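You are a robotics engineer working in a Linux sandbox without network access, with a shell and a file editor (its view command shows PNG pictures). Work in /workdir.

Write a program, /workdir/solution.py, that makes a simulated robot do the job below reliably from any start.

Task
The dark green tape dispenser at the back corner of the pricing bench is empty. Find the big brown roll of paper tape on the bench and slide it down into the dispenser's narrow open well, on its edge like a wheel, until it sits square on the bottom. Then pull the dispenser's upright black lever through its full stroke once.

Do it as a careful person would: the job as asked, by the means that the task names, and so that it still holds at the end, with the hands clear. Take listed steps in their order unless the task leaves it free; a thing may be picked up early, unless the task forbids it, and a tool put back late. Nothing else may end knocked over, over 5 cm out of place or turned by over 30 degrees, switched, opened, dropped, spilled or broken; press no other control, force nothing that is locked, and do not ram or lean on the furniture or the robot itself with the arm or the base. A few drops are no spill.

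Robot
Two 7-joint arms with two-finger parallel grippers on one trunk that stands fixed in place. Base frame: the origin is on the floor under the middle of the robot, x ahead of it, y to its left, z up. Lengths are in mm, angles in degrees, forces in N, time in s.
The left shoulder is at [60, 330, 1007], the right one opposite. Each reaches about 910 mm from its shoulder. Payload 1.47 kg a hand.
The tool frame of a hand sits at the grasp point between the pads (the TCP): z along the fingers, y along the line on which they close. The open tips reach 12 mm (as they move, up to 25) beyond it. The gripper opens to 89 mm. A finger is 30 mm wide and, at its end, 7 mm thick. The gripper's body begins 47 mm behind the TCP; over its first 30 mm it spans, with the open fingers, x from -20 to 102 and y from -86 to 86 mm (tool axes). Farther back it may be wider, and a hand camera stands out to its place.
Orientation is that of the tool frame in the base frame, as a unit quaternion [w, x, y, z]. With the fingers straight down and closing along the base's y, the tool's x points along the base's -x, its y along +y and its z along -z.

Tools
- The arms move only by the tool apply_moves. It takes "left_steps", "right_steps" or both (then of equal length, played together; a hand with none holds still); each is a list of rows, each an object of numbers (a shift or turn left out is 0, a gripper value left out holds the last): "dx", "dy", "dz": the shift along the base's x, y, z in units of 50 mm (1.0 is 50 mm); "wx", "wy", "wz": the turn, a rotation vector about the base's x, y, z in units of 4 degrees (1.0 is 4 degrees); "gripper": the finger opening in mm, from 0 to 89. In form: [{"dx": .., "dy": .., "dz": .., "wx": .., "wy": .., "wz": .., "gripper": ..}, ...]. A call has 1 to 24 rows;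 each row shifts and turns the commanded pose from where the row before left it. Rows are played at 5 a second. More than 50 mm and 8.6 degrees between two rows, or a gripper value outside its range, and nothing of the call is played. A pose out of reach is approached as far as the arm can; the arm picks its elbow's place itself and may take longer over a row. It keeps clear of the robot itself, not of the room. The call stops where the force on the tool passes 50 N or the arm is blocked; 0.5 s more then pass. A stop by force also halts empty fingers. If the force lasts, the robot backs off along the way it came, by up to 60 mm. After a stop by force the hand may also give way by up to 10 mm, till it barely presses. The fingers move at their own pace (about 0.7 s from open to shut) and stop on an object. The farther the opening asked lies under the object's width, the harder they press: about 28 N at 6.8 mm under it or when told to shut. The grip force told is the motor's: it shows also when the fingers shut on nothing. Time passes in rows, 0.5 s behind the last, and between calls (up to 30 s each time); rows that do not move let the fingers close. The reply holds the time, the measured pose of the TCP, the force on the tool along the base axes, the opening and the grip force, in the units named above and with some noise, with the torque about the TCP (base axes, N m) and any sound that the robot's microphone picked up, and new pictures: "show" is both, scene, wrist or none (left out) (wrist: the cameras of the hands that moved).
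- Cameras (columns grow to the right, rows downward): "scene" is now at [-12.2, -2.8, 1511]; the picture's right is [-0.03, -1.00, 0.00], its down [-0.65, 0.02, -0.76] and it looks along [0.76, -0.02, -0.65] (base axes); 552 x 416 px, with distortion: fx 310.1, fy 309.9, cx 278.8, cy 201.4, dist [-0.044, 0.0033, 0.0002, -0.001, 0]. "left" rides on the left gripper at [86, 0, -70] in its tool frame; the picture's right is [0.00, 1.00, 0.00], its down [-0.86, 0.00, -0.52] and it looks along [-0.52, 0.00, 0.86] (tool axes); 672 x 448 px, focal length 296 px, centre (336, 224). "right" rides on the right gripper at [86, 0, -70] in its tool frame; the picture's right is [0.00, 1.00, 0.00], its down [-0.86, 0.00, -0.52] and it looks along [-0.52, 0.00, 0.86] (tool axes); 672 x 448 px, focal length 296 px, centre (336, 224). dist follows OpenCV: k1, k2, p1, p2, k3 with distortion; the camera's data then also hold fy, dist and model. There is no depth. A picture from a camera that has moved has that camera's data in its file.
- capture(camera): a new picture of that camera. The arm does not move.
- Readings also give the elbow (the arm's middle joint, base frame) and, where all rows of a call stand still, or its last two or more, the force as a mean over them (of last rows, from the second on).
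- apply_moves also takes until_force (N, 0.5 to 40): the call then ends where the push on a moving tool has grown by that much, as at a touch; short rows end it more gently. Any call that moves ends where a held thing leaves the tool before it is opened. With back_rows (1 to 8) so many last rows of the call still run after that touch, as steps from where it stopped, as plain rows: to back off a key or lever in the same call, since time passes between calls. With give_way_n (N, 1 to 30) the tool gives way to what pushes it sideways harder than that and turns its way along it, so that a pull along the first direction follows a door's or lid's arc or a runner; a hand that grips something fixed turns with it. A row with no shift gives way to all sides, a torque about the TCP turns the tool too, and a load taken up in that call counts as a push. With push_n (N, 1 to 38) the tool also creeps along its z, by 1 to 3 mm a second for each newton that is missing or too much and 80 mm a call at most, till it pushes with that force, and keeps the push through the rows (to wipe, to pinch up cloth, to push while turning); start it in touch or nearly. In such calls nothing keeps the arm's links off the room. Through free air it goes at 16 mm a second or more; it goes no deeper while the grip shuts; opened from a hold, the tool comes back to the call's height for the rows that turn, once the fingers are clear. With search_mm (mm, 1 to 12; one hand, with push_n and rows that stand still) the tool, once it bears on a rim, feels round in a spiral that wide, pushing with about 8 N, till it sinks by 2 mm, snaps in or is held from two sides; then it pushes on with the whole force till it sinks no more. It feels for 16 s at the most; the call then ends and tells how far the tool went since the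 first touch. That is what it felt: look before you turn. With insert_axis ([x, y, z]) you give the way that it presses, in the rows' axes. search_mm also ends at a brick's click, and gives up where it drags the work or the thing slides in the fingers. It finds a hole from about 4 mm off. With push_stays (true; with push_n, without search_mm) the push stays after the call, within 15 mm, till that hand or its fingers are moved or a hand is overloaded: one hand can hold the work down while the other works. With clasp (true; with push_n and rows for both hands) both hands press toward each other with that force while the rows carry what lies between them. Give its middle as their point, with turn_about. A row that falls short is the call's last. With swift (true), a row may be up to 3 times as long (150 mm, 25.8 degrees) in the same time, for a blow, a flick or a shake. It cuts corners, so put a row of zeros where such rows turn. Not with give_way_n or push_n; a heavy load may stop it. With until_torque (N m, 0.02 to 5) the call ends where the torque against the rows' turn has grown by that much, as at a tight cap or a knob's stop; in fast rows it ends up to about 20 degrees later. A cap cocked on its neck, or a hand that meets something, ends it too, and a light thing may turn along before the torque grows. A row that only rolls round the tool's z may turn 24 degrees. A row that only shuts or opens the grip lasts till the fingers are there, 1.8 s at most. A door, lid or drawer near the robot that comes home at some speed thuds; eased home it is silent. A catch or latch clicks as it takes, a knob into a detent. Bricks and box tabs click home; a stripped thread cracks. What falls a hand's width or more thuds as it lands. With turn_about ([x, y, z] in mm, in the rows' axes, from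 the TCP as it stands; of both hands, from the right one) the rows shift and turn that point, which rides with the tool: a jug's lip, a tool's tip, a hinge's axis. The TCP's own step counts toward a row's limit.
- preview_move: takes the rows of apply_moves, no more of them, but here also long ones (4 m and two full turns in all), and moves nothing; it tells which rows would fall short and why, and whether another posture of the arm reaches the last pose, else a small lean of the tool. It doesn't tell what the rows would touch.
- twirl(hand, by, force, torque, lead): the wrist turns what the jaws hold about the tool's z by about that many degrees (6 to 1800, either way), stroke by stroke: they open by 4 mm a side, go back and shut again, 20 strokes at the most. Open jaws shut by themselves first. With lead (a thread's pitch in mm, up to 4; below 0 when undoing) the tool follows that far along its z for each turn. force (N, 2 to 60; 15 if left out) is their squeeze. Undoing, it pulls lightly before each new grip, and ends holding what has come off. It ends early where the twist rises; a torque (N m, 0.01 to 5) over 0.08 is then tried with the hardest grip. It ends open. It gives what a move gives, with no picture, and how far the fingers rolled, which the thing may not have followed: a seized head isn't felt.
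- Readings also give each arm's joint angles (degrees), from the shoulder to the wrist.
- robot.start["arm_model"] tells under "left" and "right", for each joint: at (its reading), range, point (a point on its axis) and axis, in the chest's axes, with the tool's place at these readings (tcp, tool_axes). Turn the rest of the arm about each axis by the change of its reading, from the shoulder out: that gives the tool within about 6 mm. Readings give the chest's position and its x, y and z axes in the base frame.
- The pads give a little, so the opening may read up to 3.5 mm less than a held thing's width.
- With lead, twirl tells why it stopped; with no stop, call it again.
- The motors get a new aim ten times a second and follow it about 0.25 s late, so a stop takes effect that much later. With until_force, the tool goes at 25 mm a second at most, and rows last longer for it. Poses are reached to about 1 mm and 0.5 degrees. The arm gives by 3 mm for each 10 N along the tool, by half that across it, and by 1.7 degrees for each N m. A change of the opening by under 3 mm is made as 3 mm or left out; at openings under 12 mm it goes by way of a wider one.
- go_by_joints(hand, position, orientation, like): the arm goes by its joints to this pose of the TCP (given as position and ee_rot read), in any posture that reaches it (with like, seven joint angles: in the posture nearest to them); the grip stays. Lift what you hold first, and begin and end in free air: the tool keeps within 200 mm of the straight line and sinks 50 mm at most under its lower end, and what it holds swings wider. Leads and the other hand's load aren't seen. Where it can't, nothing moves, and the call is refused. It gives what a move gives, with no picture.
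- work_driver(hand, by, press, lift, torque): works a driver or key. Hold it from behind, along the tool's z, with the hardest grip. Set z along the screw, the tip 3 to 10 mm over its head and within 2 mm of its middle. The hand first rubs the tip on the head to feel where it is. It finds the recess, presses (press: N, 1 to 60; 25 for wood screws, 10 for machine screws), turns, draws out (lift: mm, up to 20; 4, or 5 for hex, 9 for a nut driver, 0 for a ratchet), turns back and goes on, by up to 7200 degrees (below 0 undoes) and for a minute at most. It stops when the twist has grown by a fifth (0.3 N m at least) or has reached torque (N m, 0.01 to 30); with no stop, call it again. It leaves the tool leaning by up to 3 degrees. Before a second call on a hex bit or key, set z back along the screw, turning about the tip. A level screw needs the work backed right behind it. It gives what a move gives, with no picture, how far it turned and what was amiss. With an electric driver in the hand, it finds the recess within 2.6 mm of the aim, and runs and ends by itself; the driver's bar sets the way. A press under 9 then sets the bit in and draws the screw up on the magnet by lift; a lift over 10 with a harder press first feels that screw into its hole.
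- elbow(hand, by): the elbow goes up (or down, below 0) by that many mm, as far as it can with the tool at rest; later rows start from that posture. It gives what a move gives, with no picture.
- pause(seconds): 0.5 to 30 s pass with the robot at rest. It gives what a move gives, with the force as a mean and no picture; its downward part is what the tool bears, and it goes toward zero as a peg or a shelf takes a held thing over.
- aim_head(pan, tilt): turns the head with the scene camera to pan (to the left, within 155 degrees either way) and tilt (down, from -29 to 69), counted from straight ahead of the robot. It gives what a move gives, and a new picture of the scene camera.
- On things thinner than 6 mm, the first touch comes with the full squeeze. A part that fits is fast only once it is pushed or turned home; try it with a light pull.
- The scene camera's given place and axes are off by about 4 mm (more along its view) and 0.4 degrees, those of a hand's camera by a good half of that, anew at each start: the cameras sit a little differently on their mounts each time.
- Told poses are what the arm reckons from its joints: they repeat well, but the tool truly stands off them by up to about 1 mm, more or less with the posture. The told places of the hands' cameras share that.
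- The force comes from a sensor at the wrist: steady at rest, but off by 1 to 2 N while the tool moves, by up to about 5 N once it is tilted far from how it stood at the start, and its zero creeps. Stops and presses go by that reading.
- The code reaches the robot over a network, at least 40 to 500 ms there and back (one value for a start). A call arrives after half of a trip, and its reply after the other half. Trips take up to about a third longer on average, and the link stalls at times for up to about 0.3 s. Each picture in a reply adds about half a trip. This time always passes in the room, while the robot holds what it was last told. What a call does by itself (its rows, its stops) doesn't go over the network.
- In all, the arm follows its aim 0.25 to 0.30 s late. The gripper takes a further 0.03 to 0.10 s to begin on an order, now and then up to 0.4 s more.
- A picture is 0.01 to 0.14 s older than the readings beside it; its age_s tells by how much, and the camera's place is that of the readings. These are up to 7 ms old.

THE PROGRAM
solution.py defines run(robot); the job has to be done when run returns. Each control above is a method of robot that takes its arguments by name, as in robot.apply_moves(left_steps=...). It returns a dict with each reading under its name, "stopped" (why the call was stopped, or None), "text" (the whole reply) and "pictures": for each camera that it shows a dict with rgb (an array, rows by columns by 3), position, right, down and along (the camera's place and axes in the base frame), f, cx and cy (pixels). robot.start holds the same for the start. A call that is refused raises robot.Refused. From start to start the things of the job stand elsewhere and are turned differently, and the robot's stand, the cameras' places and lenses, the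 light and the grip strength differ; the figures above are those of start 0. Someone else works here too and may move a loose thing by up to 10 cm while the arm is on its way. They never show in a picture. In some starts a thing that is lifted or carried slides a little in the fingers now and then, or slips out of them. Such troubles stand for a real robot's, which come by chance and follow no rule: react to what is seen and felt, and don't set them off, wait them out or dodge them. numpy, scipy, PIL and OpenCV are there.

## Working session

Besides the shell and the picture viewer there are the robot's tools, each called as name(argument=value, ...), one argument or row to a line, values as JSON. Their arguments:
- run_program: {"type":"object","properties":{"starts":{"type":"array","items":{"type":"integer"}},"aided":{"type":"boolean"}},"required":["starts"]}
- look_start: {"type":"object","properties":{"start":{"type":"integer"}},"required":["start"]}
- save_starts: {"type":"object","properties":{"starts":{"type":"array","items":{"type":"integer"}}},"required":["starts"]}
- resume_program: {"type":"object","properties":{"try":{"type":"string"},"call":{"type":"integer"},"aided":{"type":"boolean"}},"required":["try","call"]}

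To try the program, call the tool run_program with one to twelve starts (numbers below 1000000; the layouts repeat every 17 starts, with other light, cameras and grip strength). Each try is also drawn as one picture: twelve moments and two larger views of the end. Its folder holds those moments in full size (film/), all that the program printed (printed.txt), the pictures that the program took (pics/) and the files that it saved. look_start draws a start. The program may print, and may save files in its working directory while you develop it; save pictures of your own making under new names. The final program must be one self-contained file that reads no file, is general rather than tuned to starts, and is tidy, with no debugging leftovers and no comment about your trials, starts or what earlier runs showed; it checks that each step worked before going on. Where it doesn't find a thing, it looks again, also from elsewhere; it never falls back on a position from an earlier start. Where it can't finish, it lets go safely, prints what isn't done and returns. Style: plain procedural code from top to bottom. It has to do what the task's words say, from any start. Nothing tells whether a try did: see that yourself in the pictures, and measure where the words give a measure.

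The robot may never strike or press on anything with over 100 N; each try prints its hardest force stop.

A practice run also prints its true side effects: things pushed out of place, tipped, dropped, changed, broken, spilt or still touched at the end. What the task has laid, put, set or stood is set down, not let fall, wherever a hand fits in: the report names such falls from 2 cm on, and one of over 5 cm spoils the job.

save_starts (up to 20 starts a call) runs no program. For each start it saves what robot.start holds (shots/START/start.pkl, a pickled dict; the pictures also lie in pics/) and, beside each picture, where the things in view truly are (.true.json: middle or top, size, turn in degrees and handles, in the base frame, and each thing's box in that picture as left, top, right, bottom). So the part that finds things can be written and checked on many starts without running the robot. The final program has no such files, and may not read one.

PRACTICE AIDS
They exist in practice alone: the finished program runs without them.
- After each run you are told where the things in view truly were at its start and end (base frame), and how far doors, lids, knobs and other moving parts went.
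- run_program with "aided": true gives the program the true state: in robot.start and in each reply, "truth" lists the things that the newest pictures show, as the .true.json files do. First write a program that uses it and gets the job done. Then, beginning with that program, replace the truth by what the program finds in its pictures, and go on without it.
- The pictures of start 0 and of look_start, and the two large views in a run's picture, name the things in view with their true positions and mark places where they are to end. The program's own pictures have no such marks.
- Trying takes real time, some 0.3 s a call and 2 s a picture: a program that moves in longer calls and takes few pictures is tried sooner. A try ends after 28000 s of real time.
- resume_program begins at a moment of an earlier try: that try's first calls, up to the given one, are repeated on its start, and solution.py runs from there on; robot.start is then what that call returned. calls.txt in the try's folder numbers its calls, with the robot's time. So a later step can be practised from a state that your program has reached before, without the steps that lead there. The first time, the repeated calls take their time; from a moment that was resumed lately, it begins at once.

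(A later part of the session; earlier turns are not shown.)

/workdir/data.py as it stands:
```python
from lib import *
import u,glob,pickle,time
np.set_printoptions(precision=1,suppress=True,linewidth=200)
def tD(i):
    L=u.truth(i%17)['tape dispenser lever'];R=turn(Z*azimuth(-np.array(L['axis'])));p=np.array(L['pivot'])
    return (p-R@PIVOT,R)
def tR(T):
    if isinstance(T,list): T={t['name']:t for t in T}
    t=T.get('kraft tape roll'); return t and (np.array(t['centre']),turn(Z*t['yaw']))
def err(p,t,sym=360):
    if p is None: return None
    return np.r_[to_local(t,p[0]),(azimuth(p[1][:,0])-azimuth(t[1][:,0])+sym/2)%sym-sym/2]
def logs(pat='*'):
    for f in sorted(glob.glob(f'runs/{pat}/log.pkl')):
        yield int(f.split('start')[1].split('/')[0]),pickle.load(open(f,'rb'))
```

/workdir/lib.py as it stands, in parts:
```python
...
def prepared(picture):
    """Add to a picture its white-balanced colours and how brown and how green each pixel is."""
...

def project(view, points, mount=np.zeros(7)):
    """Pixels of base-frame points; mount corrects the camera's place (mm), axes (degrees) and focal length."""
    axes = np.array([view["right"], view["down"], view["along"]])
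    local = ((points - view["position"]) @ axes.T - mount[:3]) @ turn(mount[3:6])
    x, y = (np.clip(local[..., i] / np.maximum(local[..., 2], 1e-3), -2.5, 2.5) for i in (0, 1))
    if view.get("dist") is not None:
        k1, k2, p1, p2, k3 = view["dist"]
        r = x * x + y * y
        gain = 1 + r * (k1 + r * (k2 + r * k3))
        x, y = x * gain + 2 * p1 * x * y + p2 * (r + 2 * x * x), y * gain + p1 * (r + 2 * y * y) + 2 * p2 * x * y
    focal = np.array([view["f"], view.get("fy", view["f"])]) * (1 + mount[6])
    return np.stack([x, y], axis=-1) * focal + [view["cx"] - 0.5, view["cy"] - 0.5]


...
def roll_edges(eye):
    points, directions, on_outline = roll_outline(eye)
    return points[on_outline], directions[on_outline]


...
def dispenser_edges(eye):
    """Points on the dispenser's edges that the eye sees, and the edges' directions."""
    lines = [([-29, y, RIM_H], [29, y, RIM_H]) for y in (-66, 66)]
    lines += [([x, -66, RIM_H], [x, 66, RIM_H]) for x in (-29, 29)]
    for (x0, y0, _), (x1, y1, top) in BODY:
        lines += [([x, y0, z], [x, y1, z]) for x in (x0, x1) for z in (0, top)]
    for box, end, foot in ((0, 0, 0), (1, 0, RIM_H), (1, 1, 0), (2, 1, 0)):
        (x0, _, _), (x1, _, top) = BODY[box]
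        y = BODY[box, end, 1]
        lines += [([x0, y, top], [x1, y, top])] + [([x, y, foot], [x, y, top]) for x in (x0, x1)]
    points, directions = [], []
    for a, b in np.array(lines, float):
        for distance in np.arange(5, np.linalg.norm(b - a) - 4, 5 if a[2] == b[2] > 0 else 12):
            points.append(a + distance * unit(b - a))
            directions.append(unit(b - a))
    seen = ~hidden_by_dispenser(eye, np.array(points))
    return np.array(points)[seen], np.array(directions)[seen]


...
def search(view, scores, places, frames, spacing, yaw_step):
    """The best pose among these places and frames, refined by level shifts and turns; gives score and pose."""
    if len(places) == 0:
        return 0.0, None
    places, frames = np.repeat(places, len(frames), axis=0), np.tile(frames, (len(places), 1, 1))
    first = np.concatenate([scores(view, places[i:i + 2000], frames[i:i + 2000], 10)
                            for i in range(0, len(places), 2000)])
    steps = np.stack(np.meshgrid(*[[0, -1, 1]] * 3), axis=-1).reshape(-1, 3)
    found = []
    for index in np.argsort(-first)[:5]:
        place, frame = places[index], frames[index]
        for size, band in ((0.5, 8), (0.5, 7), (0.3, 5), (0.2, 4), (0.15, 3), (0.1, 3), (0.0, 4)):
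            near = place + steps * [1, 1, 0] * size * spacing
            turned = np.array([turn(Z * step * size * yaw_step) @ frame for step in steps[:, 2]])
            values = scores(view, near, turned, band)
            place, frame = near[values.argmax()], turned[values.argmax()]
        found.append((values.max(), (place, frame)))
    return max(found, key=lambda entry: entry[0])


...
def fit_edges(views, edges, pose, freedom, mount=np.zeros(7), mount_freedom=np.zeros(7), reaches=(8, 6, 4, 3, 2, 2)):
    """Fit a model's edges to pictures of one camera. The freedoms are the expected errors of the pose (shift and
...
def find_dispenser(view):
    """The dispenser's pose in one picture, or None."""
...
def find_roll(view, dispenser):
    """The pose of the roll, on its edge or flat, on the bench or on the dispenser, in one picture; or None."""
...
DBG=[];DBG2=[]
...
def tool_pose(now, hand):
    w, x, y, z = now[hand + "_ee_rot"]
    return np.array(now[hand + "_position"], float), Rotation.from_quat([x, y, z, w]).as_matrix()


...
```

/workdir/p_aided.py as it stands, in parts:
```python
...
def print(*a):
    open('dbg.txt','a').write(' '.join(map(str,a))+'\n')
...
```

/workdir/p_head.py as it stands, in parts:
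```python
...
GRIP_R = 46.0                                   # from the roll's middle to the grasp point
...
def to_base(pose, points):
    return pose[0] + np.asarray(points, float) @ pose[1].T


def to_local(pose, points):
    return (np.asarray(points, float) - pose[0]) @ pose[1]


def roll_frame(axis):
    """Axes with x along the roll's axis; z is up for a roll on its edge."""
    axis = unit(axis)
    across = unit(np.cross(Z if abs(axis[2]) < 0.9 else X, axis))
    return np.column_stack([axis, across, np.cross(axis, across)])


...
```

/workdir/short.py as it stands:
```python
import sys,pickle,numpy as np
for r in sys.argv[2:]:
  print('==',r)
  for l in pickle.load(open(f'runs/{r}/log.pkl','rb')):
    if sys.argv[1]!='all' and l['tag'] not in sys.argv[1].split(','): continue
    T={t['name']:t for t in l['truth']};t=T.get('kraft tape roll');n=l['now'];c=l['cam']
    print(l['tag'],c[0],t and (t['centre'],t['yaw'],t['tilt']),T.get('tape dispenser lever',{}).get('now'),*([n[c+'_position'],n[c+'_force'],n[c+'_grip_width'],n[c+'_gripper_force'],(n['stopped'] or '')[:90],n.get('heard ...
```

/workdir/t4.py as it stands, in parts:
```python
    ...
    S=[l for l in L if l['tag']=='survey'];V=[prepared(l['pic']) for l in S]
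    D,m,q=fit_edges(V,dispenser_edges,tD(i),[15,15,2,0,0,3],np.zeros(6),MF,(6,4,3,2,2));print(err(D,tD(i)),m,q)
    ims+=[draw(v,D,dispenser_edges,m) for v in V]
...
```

```bash
cd /workdir; python3 - <<'E'
s=open('p_vision.py').read()
s=s.replace("mount corrects the camera's place (mm), axes (degrees) and focal length.","mount corrects the camera's told place (mm) and axes (degrees).")
s=s.replace("""    focal = np.array([view["f"], view.get("fy", view["f"])]) * (1 + mount[6])
    return np.stack([x, y], axis=-1) * focal + [view["cx"] - 0.5, view["cy"] - 0.5]""","""    return np.stack([view["cx"] - 0.5 + view["f"] * x, view["cy"] - 0.5 + view.get("fy", view["f"]) * y], axis=-1)""")
s=s.replace("np.zeros(7)","np.zeros(6)").replace("mount[3:6]","mount[3:]").replace("for x in (-29, 29)]","for x in (-29.5, 29.5)]")
s=s.replace("""    found = []
    for support, handicap""","""    bench = bench[(np.abs(bench[:, 0]) > 60) | (bench[:, 1] > 300)]
    found = []
    for support, handicap""")
open('p_vision.py','w').write(s)
E
cat p_head.py p_vision.py p_motion.py > lib.py
cat > t3.py <<'E'
from data import *
import sys
MF=[1.7,1.7,5,.25,.25,.25]
for i,L in logs(sys.argv[1] if len(sys.argv)>1 else '*'):
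    D=find_dispenser(prepared([l for l in L if l['tag']=='scene'][0]['pic']))
    S=[l for l in L if l['tag']=='survey'];M={'left':np.zeros(6),'right':np.zeros(6)}
    if not S: continue
    V=[prepared(l['pic']) for l in S]
    D,m,q=fit_edges(V,dispenser_edges,D,[15,15,1,0,0,3],np.zeros(6),MF,(16,12,8,6,4,3,2,2))
    M[S[0]['cam']]=m
    print(i,'survey',S[0]['cam'],err(D,tD(i)),round(q,2))
    for l in L:
        if l['tag'] in('at','back'):
            v=prepared(l['pic']);r=find_roll(v,D);t=tR(l['truth'])
            if r is None: print(' ',l['tag'],None,DBG);continue
            r2,_,q=fit_edges([v],roll_edges,r,[10,10,0,0,0,10],M[l['cam']],[0,0,5,0,0,0],(16,12,8,6,4,3,2,2))
            print(' ',l['tag'],l['cam'],err(r2,t,180),round(q,2),sorted(DBG)[-2:],end='')
        if l['tag'] in('carried','down') and l['cam']==S[0]['cam']:
            v=prepared(l['pic']);t=tR(l['truth']);T=tool_pose(l['now'],l['cam'])
            r=(to_base(T,Z*GRIP_R),roll_frame(T[1][:,1]))
            r2,_,q=fit_edges([v],roll_edges,r,[2,8,8,0,0,0],m,reaches=(16,12,8,6,4,3,2,2))
            D2,_,q2=fit_edges([v],dispenser_edges,D,[1,1,0,0,0,0],m,reaches=(5,4,3,2))
            tr=to_local(tD(i),t[0])
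            print('\n ',l['tag'],to_local(D,r2[0])-tr,to_local(D2,r2[0])-tr,round(q,2),round(q2,2),end='')
    print()
E
python3 t3.py
```

```text
1 survey left [0.8 0.2 0.2 0.2] 0.86
  at left [-1.2 -0.6  0.2  0.2] 1.0 [0.5, 0.96]
  carried [-1.4  0.7  2.3] [-0.5 -0.5  2.3] 0.8 0.23
  carried [-1.3  0.5  1.4] [-0.5 -0.8  1.4] 0.82 0.22
  down [-0.8 -1.1 -0.5] [ 0.6 -1.6 -0.5] 0.72 0.31
  down [-1.   0.5  0.4] [0.3 0.1 0.4] 1.0 0.34  back left [-0.2 -2.5  1.2 -0.2] 0.75 [0.37, 0.87]
0 survey right [ 0.3  0.1 -0.   0.1] 0.84
  at right [-5.   0.7 -0.   5.8] 0.48 [0.39, 0.63]
  carried [-1.2  1.5 10.8] [-0.8  1.3 10.8] 0.5 0.22
  down [-1.9  0.8 14.4] [-1.6  1.3 14.4] 0.57 0.31  back right [ 0.4 -0.1 -0.   0.1] 0.98 [0.32, 0.86]
11 survey right [ 0.5 -0.5 -0.3 -0. ] 0.85
  at left [ 3.  -0.5 -0.3 -0.2] 1.0 [0.39, 0.85]  back left [ 1.5 -1.  -0.3 -0.3] 0.98 [0.45, 0.98]
14 survey left [-0.1 -0.3 -0.1 -0.1] 0.86
  at left [ 0.1  0.8 -0.1 -0.7] 0.82 [0.3, 0.93]
  carried [-0.6  0.7  1.3] [-0.2 -0.4  1.3] 0.9 0.21
  down [-0.1 -1.3  4.2] [ 0.3 -1.5  4.2] 0.75 0.3  back left [ 0.9  0.3 -0.1 -0.5] 0.95 [0.35, 0.91]
15 survey left [ 1.4  1.8 -0.4  0.3] 0.8
  at left [ 1.2  0.2 -0.4  0.6] 0.82 [0.47, 0.95]
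  carried [-0.4 -0.9  1.6] [-0.3 -1.3  1.6] 0.82 0.22
  down [-0.2 -3.  -0.2] [ 0.1 -3.2 -0.2] 0.68 0.27  back left [ 1.2  1.7 -0.4  0.1] 1.0 [0.34, 0.81]
2 survey right [-0.7 -0.1 -0.4  0. ] 0.79
  at left [ 0.5 -1.  -0.4  0.1] 0.95 [0.48, 0.95]  back left [ 2.  -3.3  0.6  0. ] 1.0 [0.39, 0.82]  at right [-2.2 -1.3  0.6 -0. ] 0.98 [0.35, 0.95]
  carried [-0.1  0.4  1.5] [ 0.3 -0.8  1.5] 0.85 0.21
  down [-0.4  0.8  0.5] [-0.1 -0.1  0.5] 0.98 0.32  back right [-1.2 -1.5 -0.4 -0.3] 0.98 [0.44, 0.91]
3 survey left [0.9 1.1 0.4 0.1] 0.86
  at left [-0.8  0.7  1.4 -0.2] 0.95 [0.4, 0.96]
  carried [-0.8 -0.1 -0. ] [-0.3 -0.6 -0. ] 0.95 0.21
  down [-1.4  0.4  2.8] [-0.4  0.8  2.8] 0.68 0.3  back left [-0.5 -0.2  0.4 -0.2] 0.8 [0.36, 0.89]
4 survey right [ 0.5 -1.1  0.2 -0.3] 0.87
  at left [ 1.3  0.5  0.2 -0. ] 0.92 [0.44, 0.96]  back left [ 1.3 -0.7  0.2 -0. ] 0.95 [0.29, 0.99]  at right [-0.9  1.7  0.2 -0.4] 1.0 [0.34, 0.89]
  carried [-0.8 -0.6  0.6] [-0.5 -1.3  0.6] 0.98 0.21
  down [-0.4 -0.4  1.1] [ 0.1 -0.5  1.1] 0.65 0.32  back right [-0.1 -1.6  1.2 -1.1] 0.59 [0.43, 0.94]
7 survey right [ 0.3  0.6 -0.   0.4] 0.83
  at left [ 1.6  1.8 -0.  -0.3] 0.85 [0.42, 0.9]  back left [ 0.8  1.3 -0.  -0.4] 0.84 [0.29, 0.92]  at right [ 0.2  0.  -0.  -0.2] 0.88 [0.36, 0.94]
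  carried [-0.3 -0.6  0.9] [-0.2 -1.   0.9] 0.8 0.24
  down [0.3 0.4 1. ] [0.6 0.5 1. ] 0.82 0.3  back right [-0.  -0.3 -0.   0.3] 1.0 [0.41, 0.89]
9 survey right [-0.7 -0.5 -0.3  0.1] 0.86
  at left [-2.9 -1.7 -0.3  0.1] 0.92 [0.47, 0.98]  back left [-2.8 -1.3 -0.3  0.3] 0.93 [0.3, 0.99]  at right [ 0.3 -1.2 -0.3  0.2] 0.95 [0.37, 0.86]
  carried [  50.9 -403.1  101.6] [  50.5 -403.5  101.6] 0.2 0.56
```

```bash
cd /workdir; cat > t4.py <<'E'
from data import *
ims=[];ms=[]
for run,tags in(('005_start0',('at','carried')),('005_start4',('carried',))):
  for i,L in logs(run):
    for tag in tags:
        l=[l for l in L if l['tag']==tag][0];v=prepared(l['pic']);a=v['rgb'].copy();r=tR(l['truth'])
        P,_=roll_edges(to_local(r,v['position']))
        for p in project(v,to_base(r,P)): cv2.circle(a,tuple(p.round().astype(int)),2,(255,0,0),-1)
        ims.append(a[:,150:520]);ms.append(np.dstack([(v['brown']*255).astype(np.uint8)]*3)[:,150:520])
u.Image.fromarray(np.vstack([np.hstack(ims),np.hstack(ms)])).save('z.png')
E
python3 t4.py; python3 short.py shut,lifted,carried,down 005_start0 005_start4 | cut -c1-110
```

```text
== 005_start0
shut r ([497.0, 255.0, 912.0], 10.0, 1) -0.0 [498.7, 241.4, 955.3] [0.7, 0.1, 0.9] 49.6 27.6  
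lifted r ([496.0, 255.0, 992.0], 10.0, 5) -0.0 [495.8, 238.0, 1032.5] [0.0, 0.4, -3.0] 49.6 28.3  
carried r ([573.0, -288.0, 998.0], 180.0, 15) -0.0 [572.8, -286.9, 1055.8] [-0.1, 0.3, -2.6] 50.0 28.2  
down r ([574.0, -288.0, 924.0], 180.0, 15) -0.0 [573.4, -287.2, 981.5] [-0.6, 0.5, -2.0] 50.0 27.7 stopped in 
== 005_start4
shut l ([624.0, 379.0, 912.0], -160.0, 1) -0.0 [624.3, 378.8, 957.6] [-0.6, -0.1, 0.2] 49.6 22.1  
lifted l ([624.0, 379.0, 987.0], -160.0, 0) -0.0 [624.0, 378.7, 1037.2] [-0.2, 0.1, -2.0] 49.6 21.8  
carried l ([477.0, 132.0, 914.0], 180.0, 0) -0.0 [477.4, 131.3, 972.4] [-0.3, 0.0, -2.8] 50.0 22.1  
down l ([477.0, 132.0, 912.0], 180.0, 0) -0.0 [477.4, 131.3, 970.4] [-0.5, 0.1, -2.3] 50.0 21.9 stopped in row
shut r ([477.0, 124.0, 911.0], -180.0, 7) -0.0 [478.1, 125.0, 957.3] [-0.2, -0.5, -0.1] 49.6 21.8  
lifted r ([477.0, 125.0, 991.0], -180.0, 7) -0.0 [477.9, 125.3, 1037.4] [0.1, -0.2, -3.3] 49.6 21.6  
carried r ([526.0, -237.0, 1010.0], -180.0, 7) -0.0 [526.2, -236.9, 1055.7] [0.1, -0.2, -2.9] 49.6 22.1  
down r ([526.0, -238.0, 924.0], -180.0, 7) -0.0 [526.2, -237.4, 969.5] [0.0, -0.1, -2.8] 49.6 22.4 stopped in 
```

View /workdir/z.png

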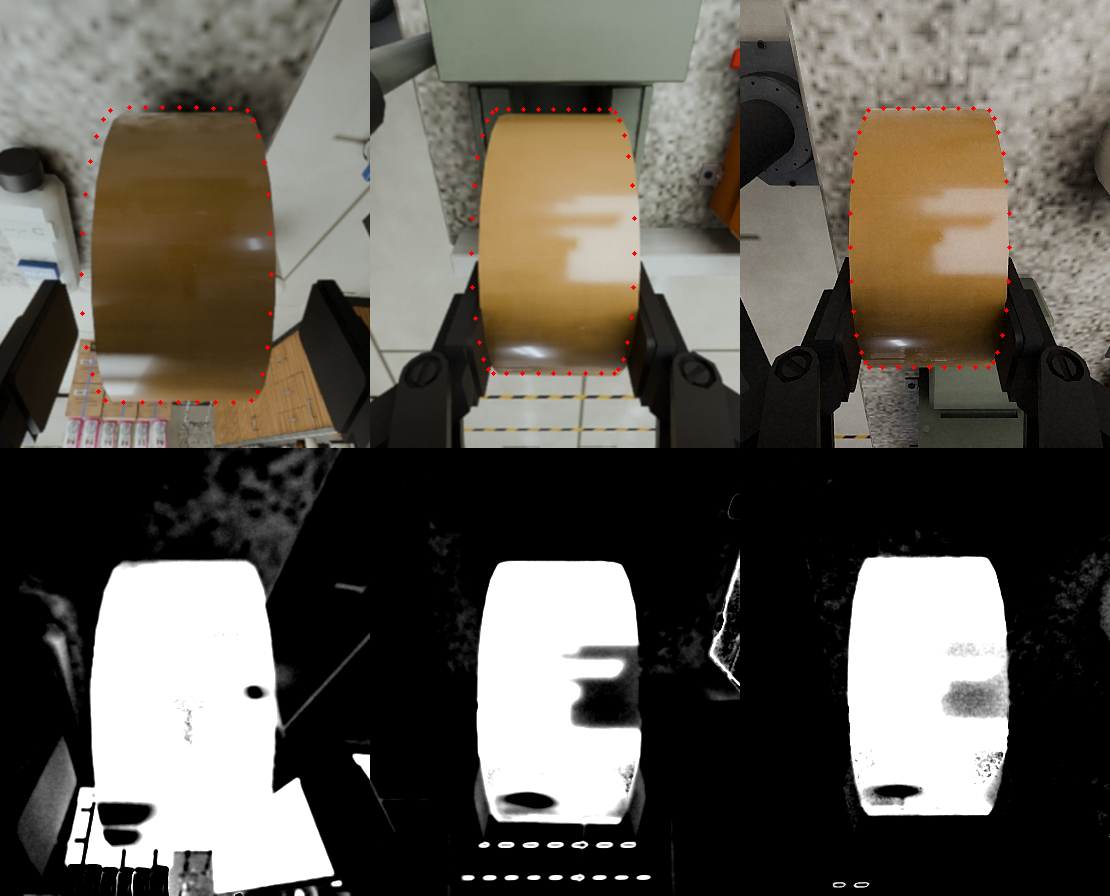

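```bash
cd /workdir && ls && cat p_head.py p_motion.py
```

```text
data.py
fitdims.py
lib.py
m0.png
m1.png
mleft0.png
mleft1.png
mont.py
mright0.png
mright1.png
p_aided.py
p_head.py
p_motion.py
p_vision.py
pics
runs
short.py
shots
solution.py
start0
t1.py
t2.py
t3.py
t4.py
t5.py
t6.py
tp.py
u.py
z.png
"""Load the paper tape roll into the dispenser's well and pull the dispenser's lever once.

A pose is (position, rotation matrix) in the base frame. The dispenser's frame has its origin on the
bench under the middle of the well: x across the well, away from the lever; y toward the dispenser's front.
A roll's frame has its origin in the roll's middle and x along its axis.
"""
import cv2
import numpy as np
from scipy.ndimage import map_coordinates
from scipy.spatial.transform import Rotation

X, Y, Z = np.eye(3)
BENCH_Z = 850.0
ROLL_R, CORE_R, ROLL_HALF = 62.0, 38.0, 25.0
GRIP_R = 46.0                                   # from the roll's middle to the grasp point
FLOOR_H, RIM_H, HOUSING_H = 12.0, 85.0, 130.0   # heights over the bench
BODY = np.array([[[-55, -72, 0], [55, 73, RIM_H]],
                 [[-55, 73, 0], [55, 168, HOUSING_H]],
                 [[-45, 168, 0], [45, 287.5, 46.5]]])
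PIVOT = np.array([-67.0, 88.0, 80.0])
LEVER_REST, LEVER_STROKE, LEVER_GRIP_R = -6.8, 60.0, 145.0
LEVER_BOX = [[-80, 55, 70], [-54, 92, 250]]
NEIGHBOURS = [[[140, -110, 0], [900, 60, 290]],        # the tub sealer's post and the machines behind it
              [[195, 60, 0], [900, 250, 335]],         # the tub sealer's raised arm
              [[135, 60, 0], [900, 270, 80]]]          # the tub sealer's base
CLUTTER = [[-120, -110, 0], [900, 735, 60]]            # room taken by loose things on the bench
SIDE = {"left": 1, "right": -1}
UPPER_ARM, FOREARM, WRIST_OFFSET, HAND_LENGTH = 297.7, 351.1, 76.0, 246.7
FINGER_BALLS = np.array([[0, 2, 2, 14], [0, 10, -25, 18], [0, 20, -60, 25]], float)     # from the pad's face
HAND_BALLS = np.array([[0, 30, -110, 45], [0, -30, -110, 45], [86, 0, -68, 27], [55, 0, -125, 20],
                       [0, 0, -175, 55], [0, 0, -250, 65]], float)


class Trouble(Exception):
    """A step that cannot be carried out."""


# ---------------------------------------------------------------- geometry

def unit(v):
    return v / max(np.linalg.norm(v), 1e-9)


def turn(vector):
    """Rotation matrix of a rotation vector in degrees."""
    return cv2.Rodrigues(np.radians(np.asarray(vector, float)))[0]


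def azimuth(v):
    return np.degrees(np.arctan2(v[1], v[0]))


def angle_between(a, b):
    return np.degrees(np.arccos(np.clip(unit(a) @ unit(b), -1, 1)))


def wrap(angle):
    return (angle + 180) % 360 - 180


def to_base(pose, points):
    return pose[0] + np.asarray(points, float) @ pose[1].T


def to_local(pose, points):
    return (np.asarray(points, float) - pose[0]) @ pose[1]


def roll_frame(axis):
    """Axes with x along the roll's axis; z is up for a roll on its edge."""
    axis = unit(axis)
    across = unit(np.cross(Z if abs(axis[2]) < 0.9 else X, axis))
    return np.column_stack([axis, across, np.cross(axis, across)])


def lever_way(angle):
    """Direction of the lever in the dispenser's frame, so many degrees into its stroke."""
    return turn(-X * (LEVER_REST + angle)) @ Z


# ---------------------------------------------------------------- reach and clearance

def tool_axes(closing, lean=0.0):
    """Fingers down and closing along a level direction, then leant about that direction."""
    return turn(closing * lean) @ np.column_stack([np.cross(closing, -Z), closing, -Z])


def headed_axes(swing, heading):
    """Fingers down with the camera toward the heading, then swung by a rotation vector."""
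    return turn(swing) @ turn(Z * heading) @ np.diag([1.0, -1.0, -1.0])


def swing_and_heading(hand, pose, spin=0.0):
    """Inverse of headed_axes; of the equal headings, the one nearest to that wrist spin."""
    fingers = pose[1][:, 2]
    swing = unit(np.cross(-Z, fingers)) * angle_between(-Z, fingers)
    near = azimuth(pose[0] - shoulder(hand)) + spin
    return swing, near + wrap(azimuth(turn(-swing) @ pose[1][:, 0]) - near)


def shoulder(hand):
    return np.array([60.0, 330.0 * SIDE[hand], 1007.0])


def interpolate(hand, poses, step=30.0, twist=7.0, spin=0.0):
    """Closely spaced poses from the first pose on, turning the way that avoids the wrist's end stop."""
    path = []
    for a, b in zip(poses, poses[1:]):
        (swing_a, head_a), (swing_b, head_b) = swing_and_heading(hand, a, spin), swing_and_heading(hand, b)
        spin = 0.0
        turned = np.hypot(np.linalg.norm(swing_b - swing_a), head_b - head_a)
        count = int(max(np.linalg.norm(b[0] - a[0]) / step, turned / twist)) + 1
        for t in np.arange(1, count + 1) / count:
            path.append((a[0] + t * (b[0] - a[0]),
                         headed_axes(swing_a + t * (swing_b - swing_a), head_a + t * (head_b - head_a))))
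    return path


def arm_balls(hand, pose, opening=89.0):
    """Balls (x, y, z, radius) round the hand and the forearm with the elbow up; None if out of easy reach."""
    fingers = pose[1][:, 2]
    flange = pose[0] - HAND_LENGTH * fingers
    elbow = root = shoulder(hand)
    for _ in range(3):
        outward = unit(flange - elbow - fingers * ((flange - elbow) @ fingers))
        wrist = flange - WRIST_OFFSET * outward
        span = np.linalg.norm(wrist - root)
        line = (wrist - root) / span
        foot = min((UPPER_ARM ** 2 - FOREARM ** 2 + span ** 2) / (2 * span), UPPER_ARM)
        elbow = root + foot * line + np.sqrt(max(UPPER_ARM ** 2 - foot ** 2, 0)) * unit(Z - line * line[2])
    if not (230 < span < 636 and 20 < angle_between(wrist - elbow, fingers) < 160
            and angle_between(outward, pose[1][:, 0]) < 145):
        return None
    forearm = [[*(elbow + t * (wrist - elbow)), 70] for t in np.linspace(0, 1, 7)]
    jaw = FINGER_BALLS + [0, opening / 2, 0, 0]
    balls = np.vstack([jaw, jaw * [1, -1, 1, 1], HAND_BALLS])
    return np.vstack([np.column_stack([to_base(pose, balls[:, :3]), balls[:, 3]]), forearm])


def clearance(dispenser, balls, boxes):
    boxes = np.asarray(boxes, float)
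    points = to_local(dispenser, balls[:, :3])[:, None]
    outside = np.maximum(np.maximum(boxes[:, 0] - points, points - boxes[:, 1]), 0)
    return (np.linalg.norm(outside, axis=2) - balls[:, 3:]).min()


def is_free(hand, poses, dispenser, margin=5.0, loaded=False, more=(LEVER_BOX, CLUTTER)):
    """Whether the way through these poses is in reach and clear of the things on the bench."""
    ring = np.radians(np.arange(0, 360, 30))
    load = np.array([[ROLL_R * np.cos(a), y, GRIP_R + ROLL_R * np.sin(a)] for a in ring for y in (-25, 25)])
    boxes = [*BODY, *NEIGHBOURS, *more]
    for pose in list(poses[1:]) + interpolate(hand, poses, 40, 20):
        balls = arm_balls(hand, pose, 2 * ROLL_HALF if loaded else 89.0)
        if balls is None:
            return False
        if loaded:
            balls = np.vstack([balls, np.column_stack([to_base(pose, load), np.zeros(len(load))])])
        if clearance(dispenser, balls, boxes) < margin:
            return False
    return True


def shifted(pose, shift):
    return pose[0] + shift, pose[1]


def backed(pose, distance):
    return shifted(pose, -distance * pose[1][:, 2])


def grasp_at(middle, axes):
    """The tool pose that holds a roll with its middle at that point."""
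    return backed((middle, axes), GRIP_R)


def rest_pose(hand):
    position = np.array([300.0, 520.0 * SIDE[hand], 1190.0])
    return position, headed_axes(np.zeros(3), azimuth(position - shoulder(hand)))


# ---------------------------------------------------------------- moving

def tool_pose(now, hand):
    w, x, y, z = now[hand + "_ee_rot"]
    return np.array(now[hand + "_position"], float), Rotation.from_quat([x, y, z, w]).as_matrix()


def aimed_pose(now, hand):
    """The pose that the next rows start from: the last one asked for, or the measured one after a stop."""
    return now.get(hand + "_aim") or tool_pose(now, hand)


def rows_to(now, hand, poses, step=30.0, twist=7.0):
    last = aimed_pose(now, hand)
    rows = []
    for pose in interpolate(hand, [last, *poses], step, twist, SIDE[hand] * now[hand + "_joint angles"][6]):
        shift = (pose[0] - last[0]) / 50
        spin = Rotation.from_matrix(pose[1] @ last[1].T).as_rotvec(degrees=True) / 4
        rows.append(dict(zip(("dx", "dy", "dz", "wx", "wy", "wz"), map(float, [*shift, *spin]))))
        last = pose
    return rows


def play(robot, now, hand, rows, **options):
    """Play rows for one hand; gives the reason for a stop, or None."""
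    for first in range(0, len(rows), 24):
        now.update(robot.apply_moves(**{hand + "_steps": rows[first:first + 24]}, **options))
        if now["stopped"]:
            now[hand + "_aim"] = None
            break
    return now["stopped"]


def move(robot, now, hand, poses, step=30.0, twist=7.0, **options):
    """Move one hand through the poses; gives the reason for a stop, or None."""
    stopped = play(robot, now, hand, rows_to(now, hand, poses, step, twist), **options)
    arrived = not stopped and "out of reach" not in now["text"]
    close = np.linalg.norm(tool_pose(now, hand)[0] - poses[-1][0]) < 3 + 0.3 * np.linalg.norm(now[hand + "_force"])
    now[hand + "_aim"] = poses[-1] if arrived and close else None
    return stopped


def set_fingers(robot, now, hand, opening):
    play(robot, now, hand, [{"gripper": float(opening)}, {"dx": 0.0}, {"dx": 0.0}])
    return now[hand + "_grip_width"]


def robot_agrees(robot, now, hand, poses):
    """Whether the robot's own preview finds every pose on the way in reach."""
    try:
        reply = robot.preview_move(**{hand + "_steps": rows_to(now, hand, poses, 400, 60)[:24]})
    except robot.Refused:
        return True
    return "fall short" not in reply["text"]


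def route(now, hand, goal, dispenser):
    """Way points that bring the empty hand to the goal, or None."""
    here = tool_pose(now, hand)
    rest = rest_pose(hand)
    high = [shifted(pose, Z * max(0, BENCH_Z + 300 - pose[0][2])) for pose in (here, goal)]
    near = (np.array([380.0, 200.0 * SIDE[hand], 1170.0]), rest[1])
    before = (0.35 * near[0] + 0.65 * high[1][0], goal[1])
    for via in ([], [high[1]], high, [before], [high[0], before], [near], [near, high[1]], [near, before],
                [high[0], near, high[1]]):
        if is_free(hand, [here, *via, goal], dispenser, margin=20):
            return [*via, goal]
    return None


def travel(robot, now, hand, goal, dispenser):
    """Bring the empty hand to the goal; tells whether it got there."""
    way = route(now, hand, goal, dispenser)
    if way is None or move(robot, now, hand, way, 35):
        return False
    return np.linalg.norm(tool_pose(now, hand)[0] - goal[0]) < 8
```

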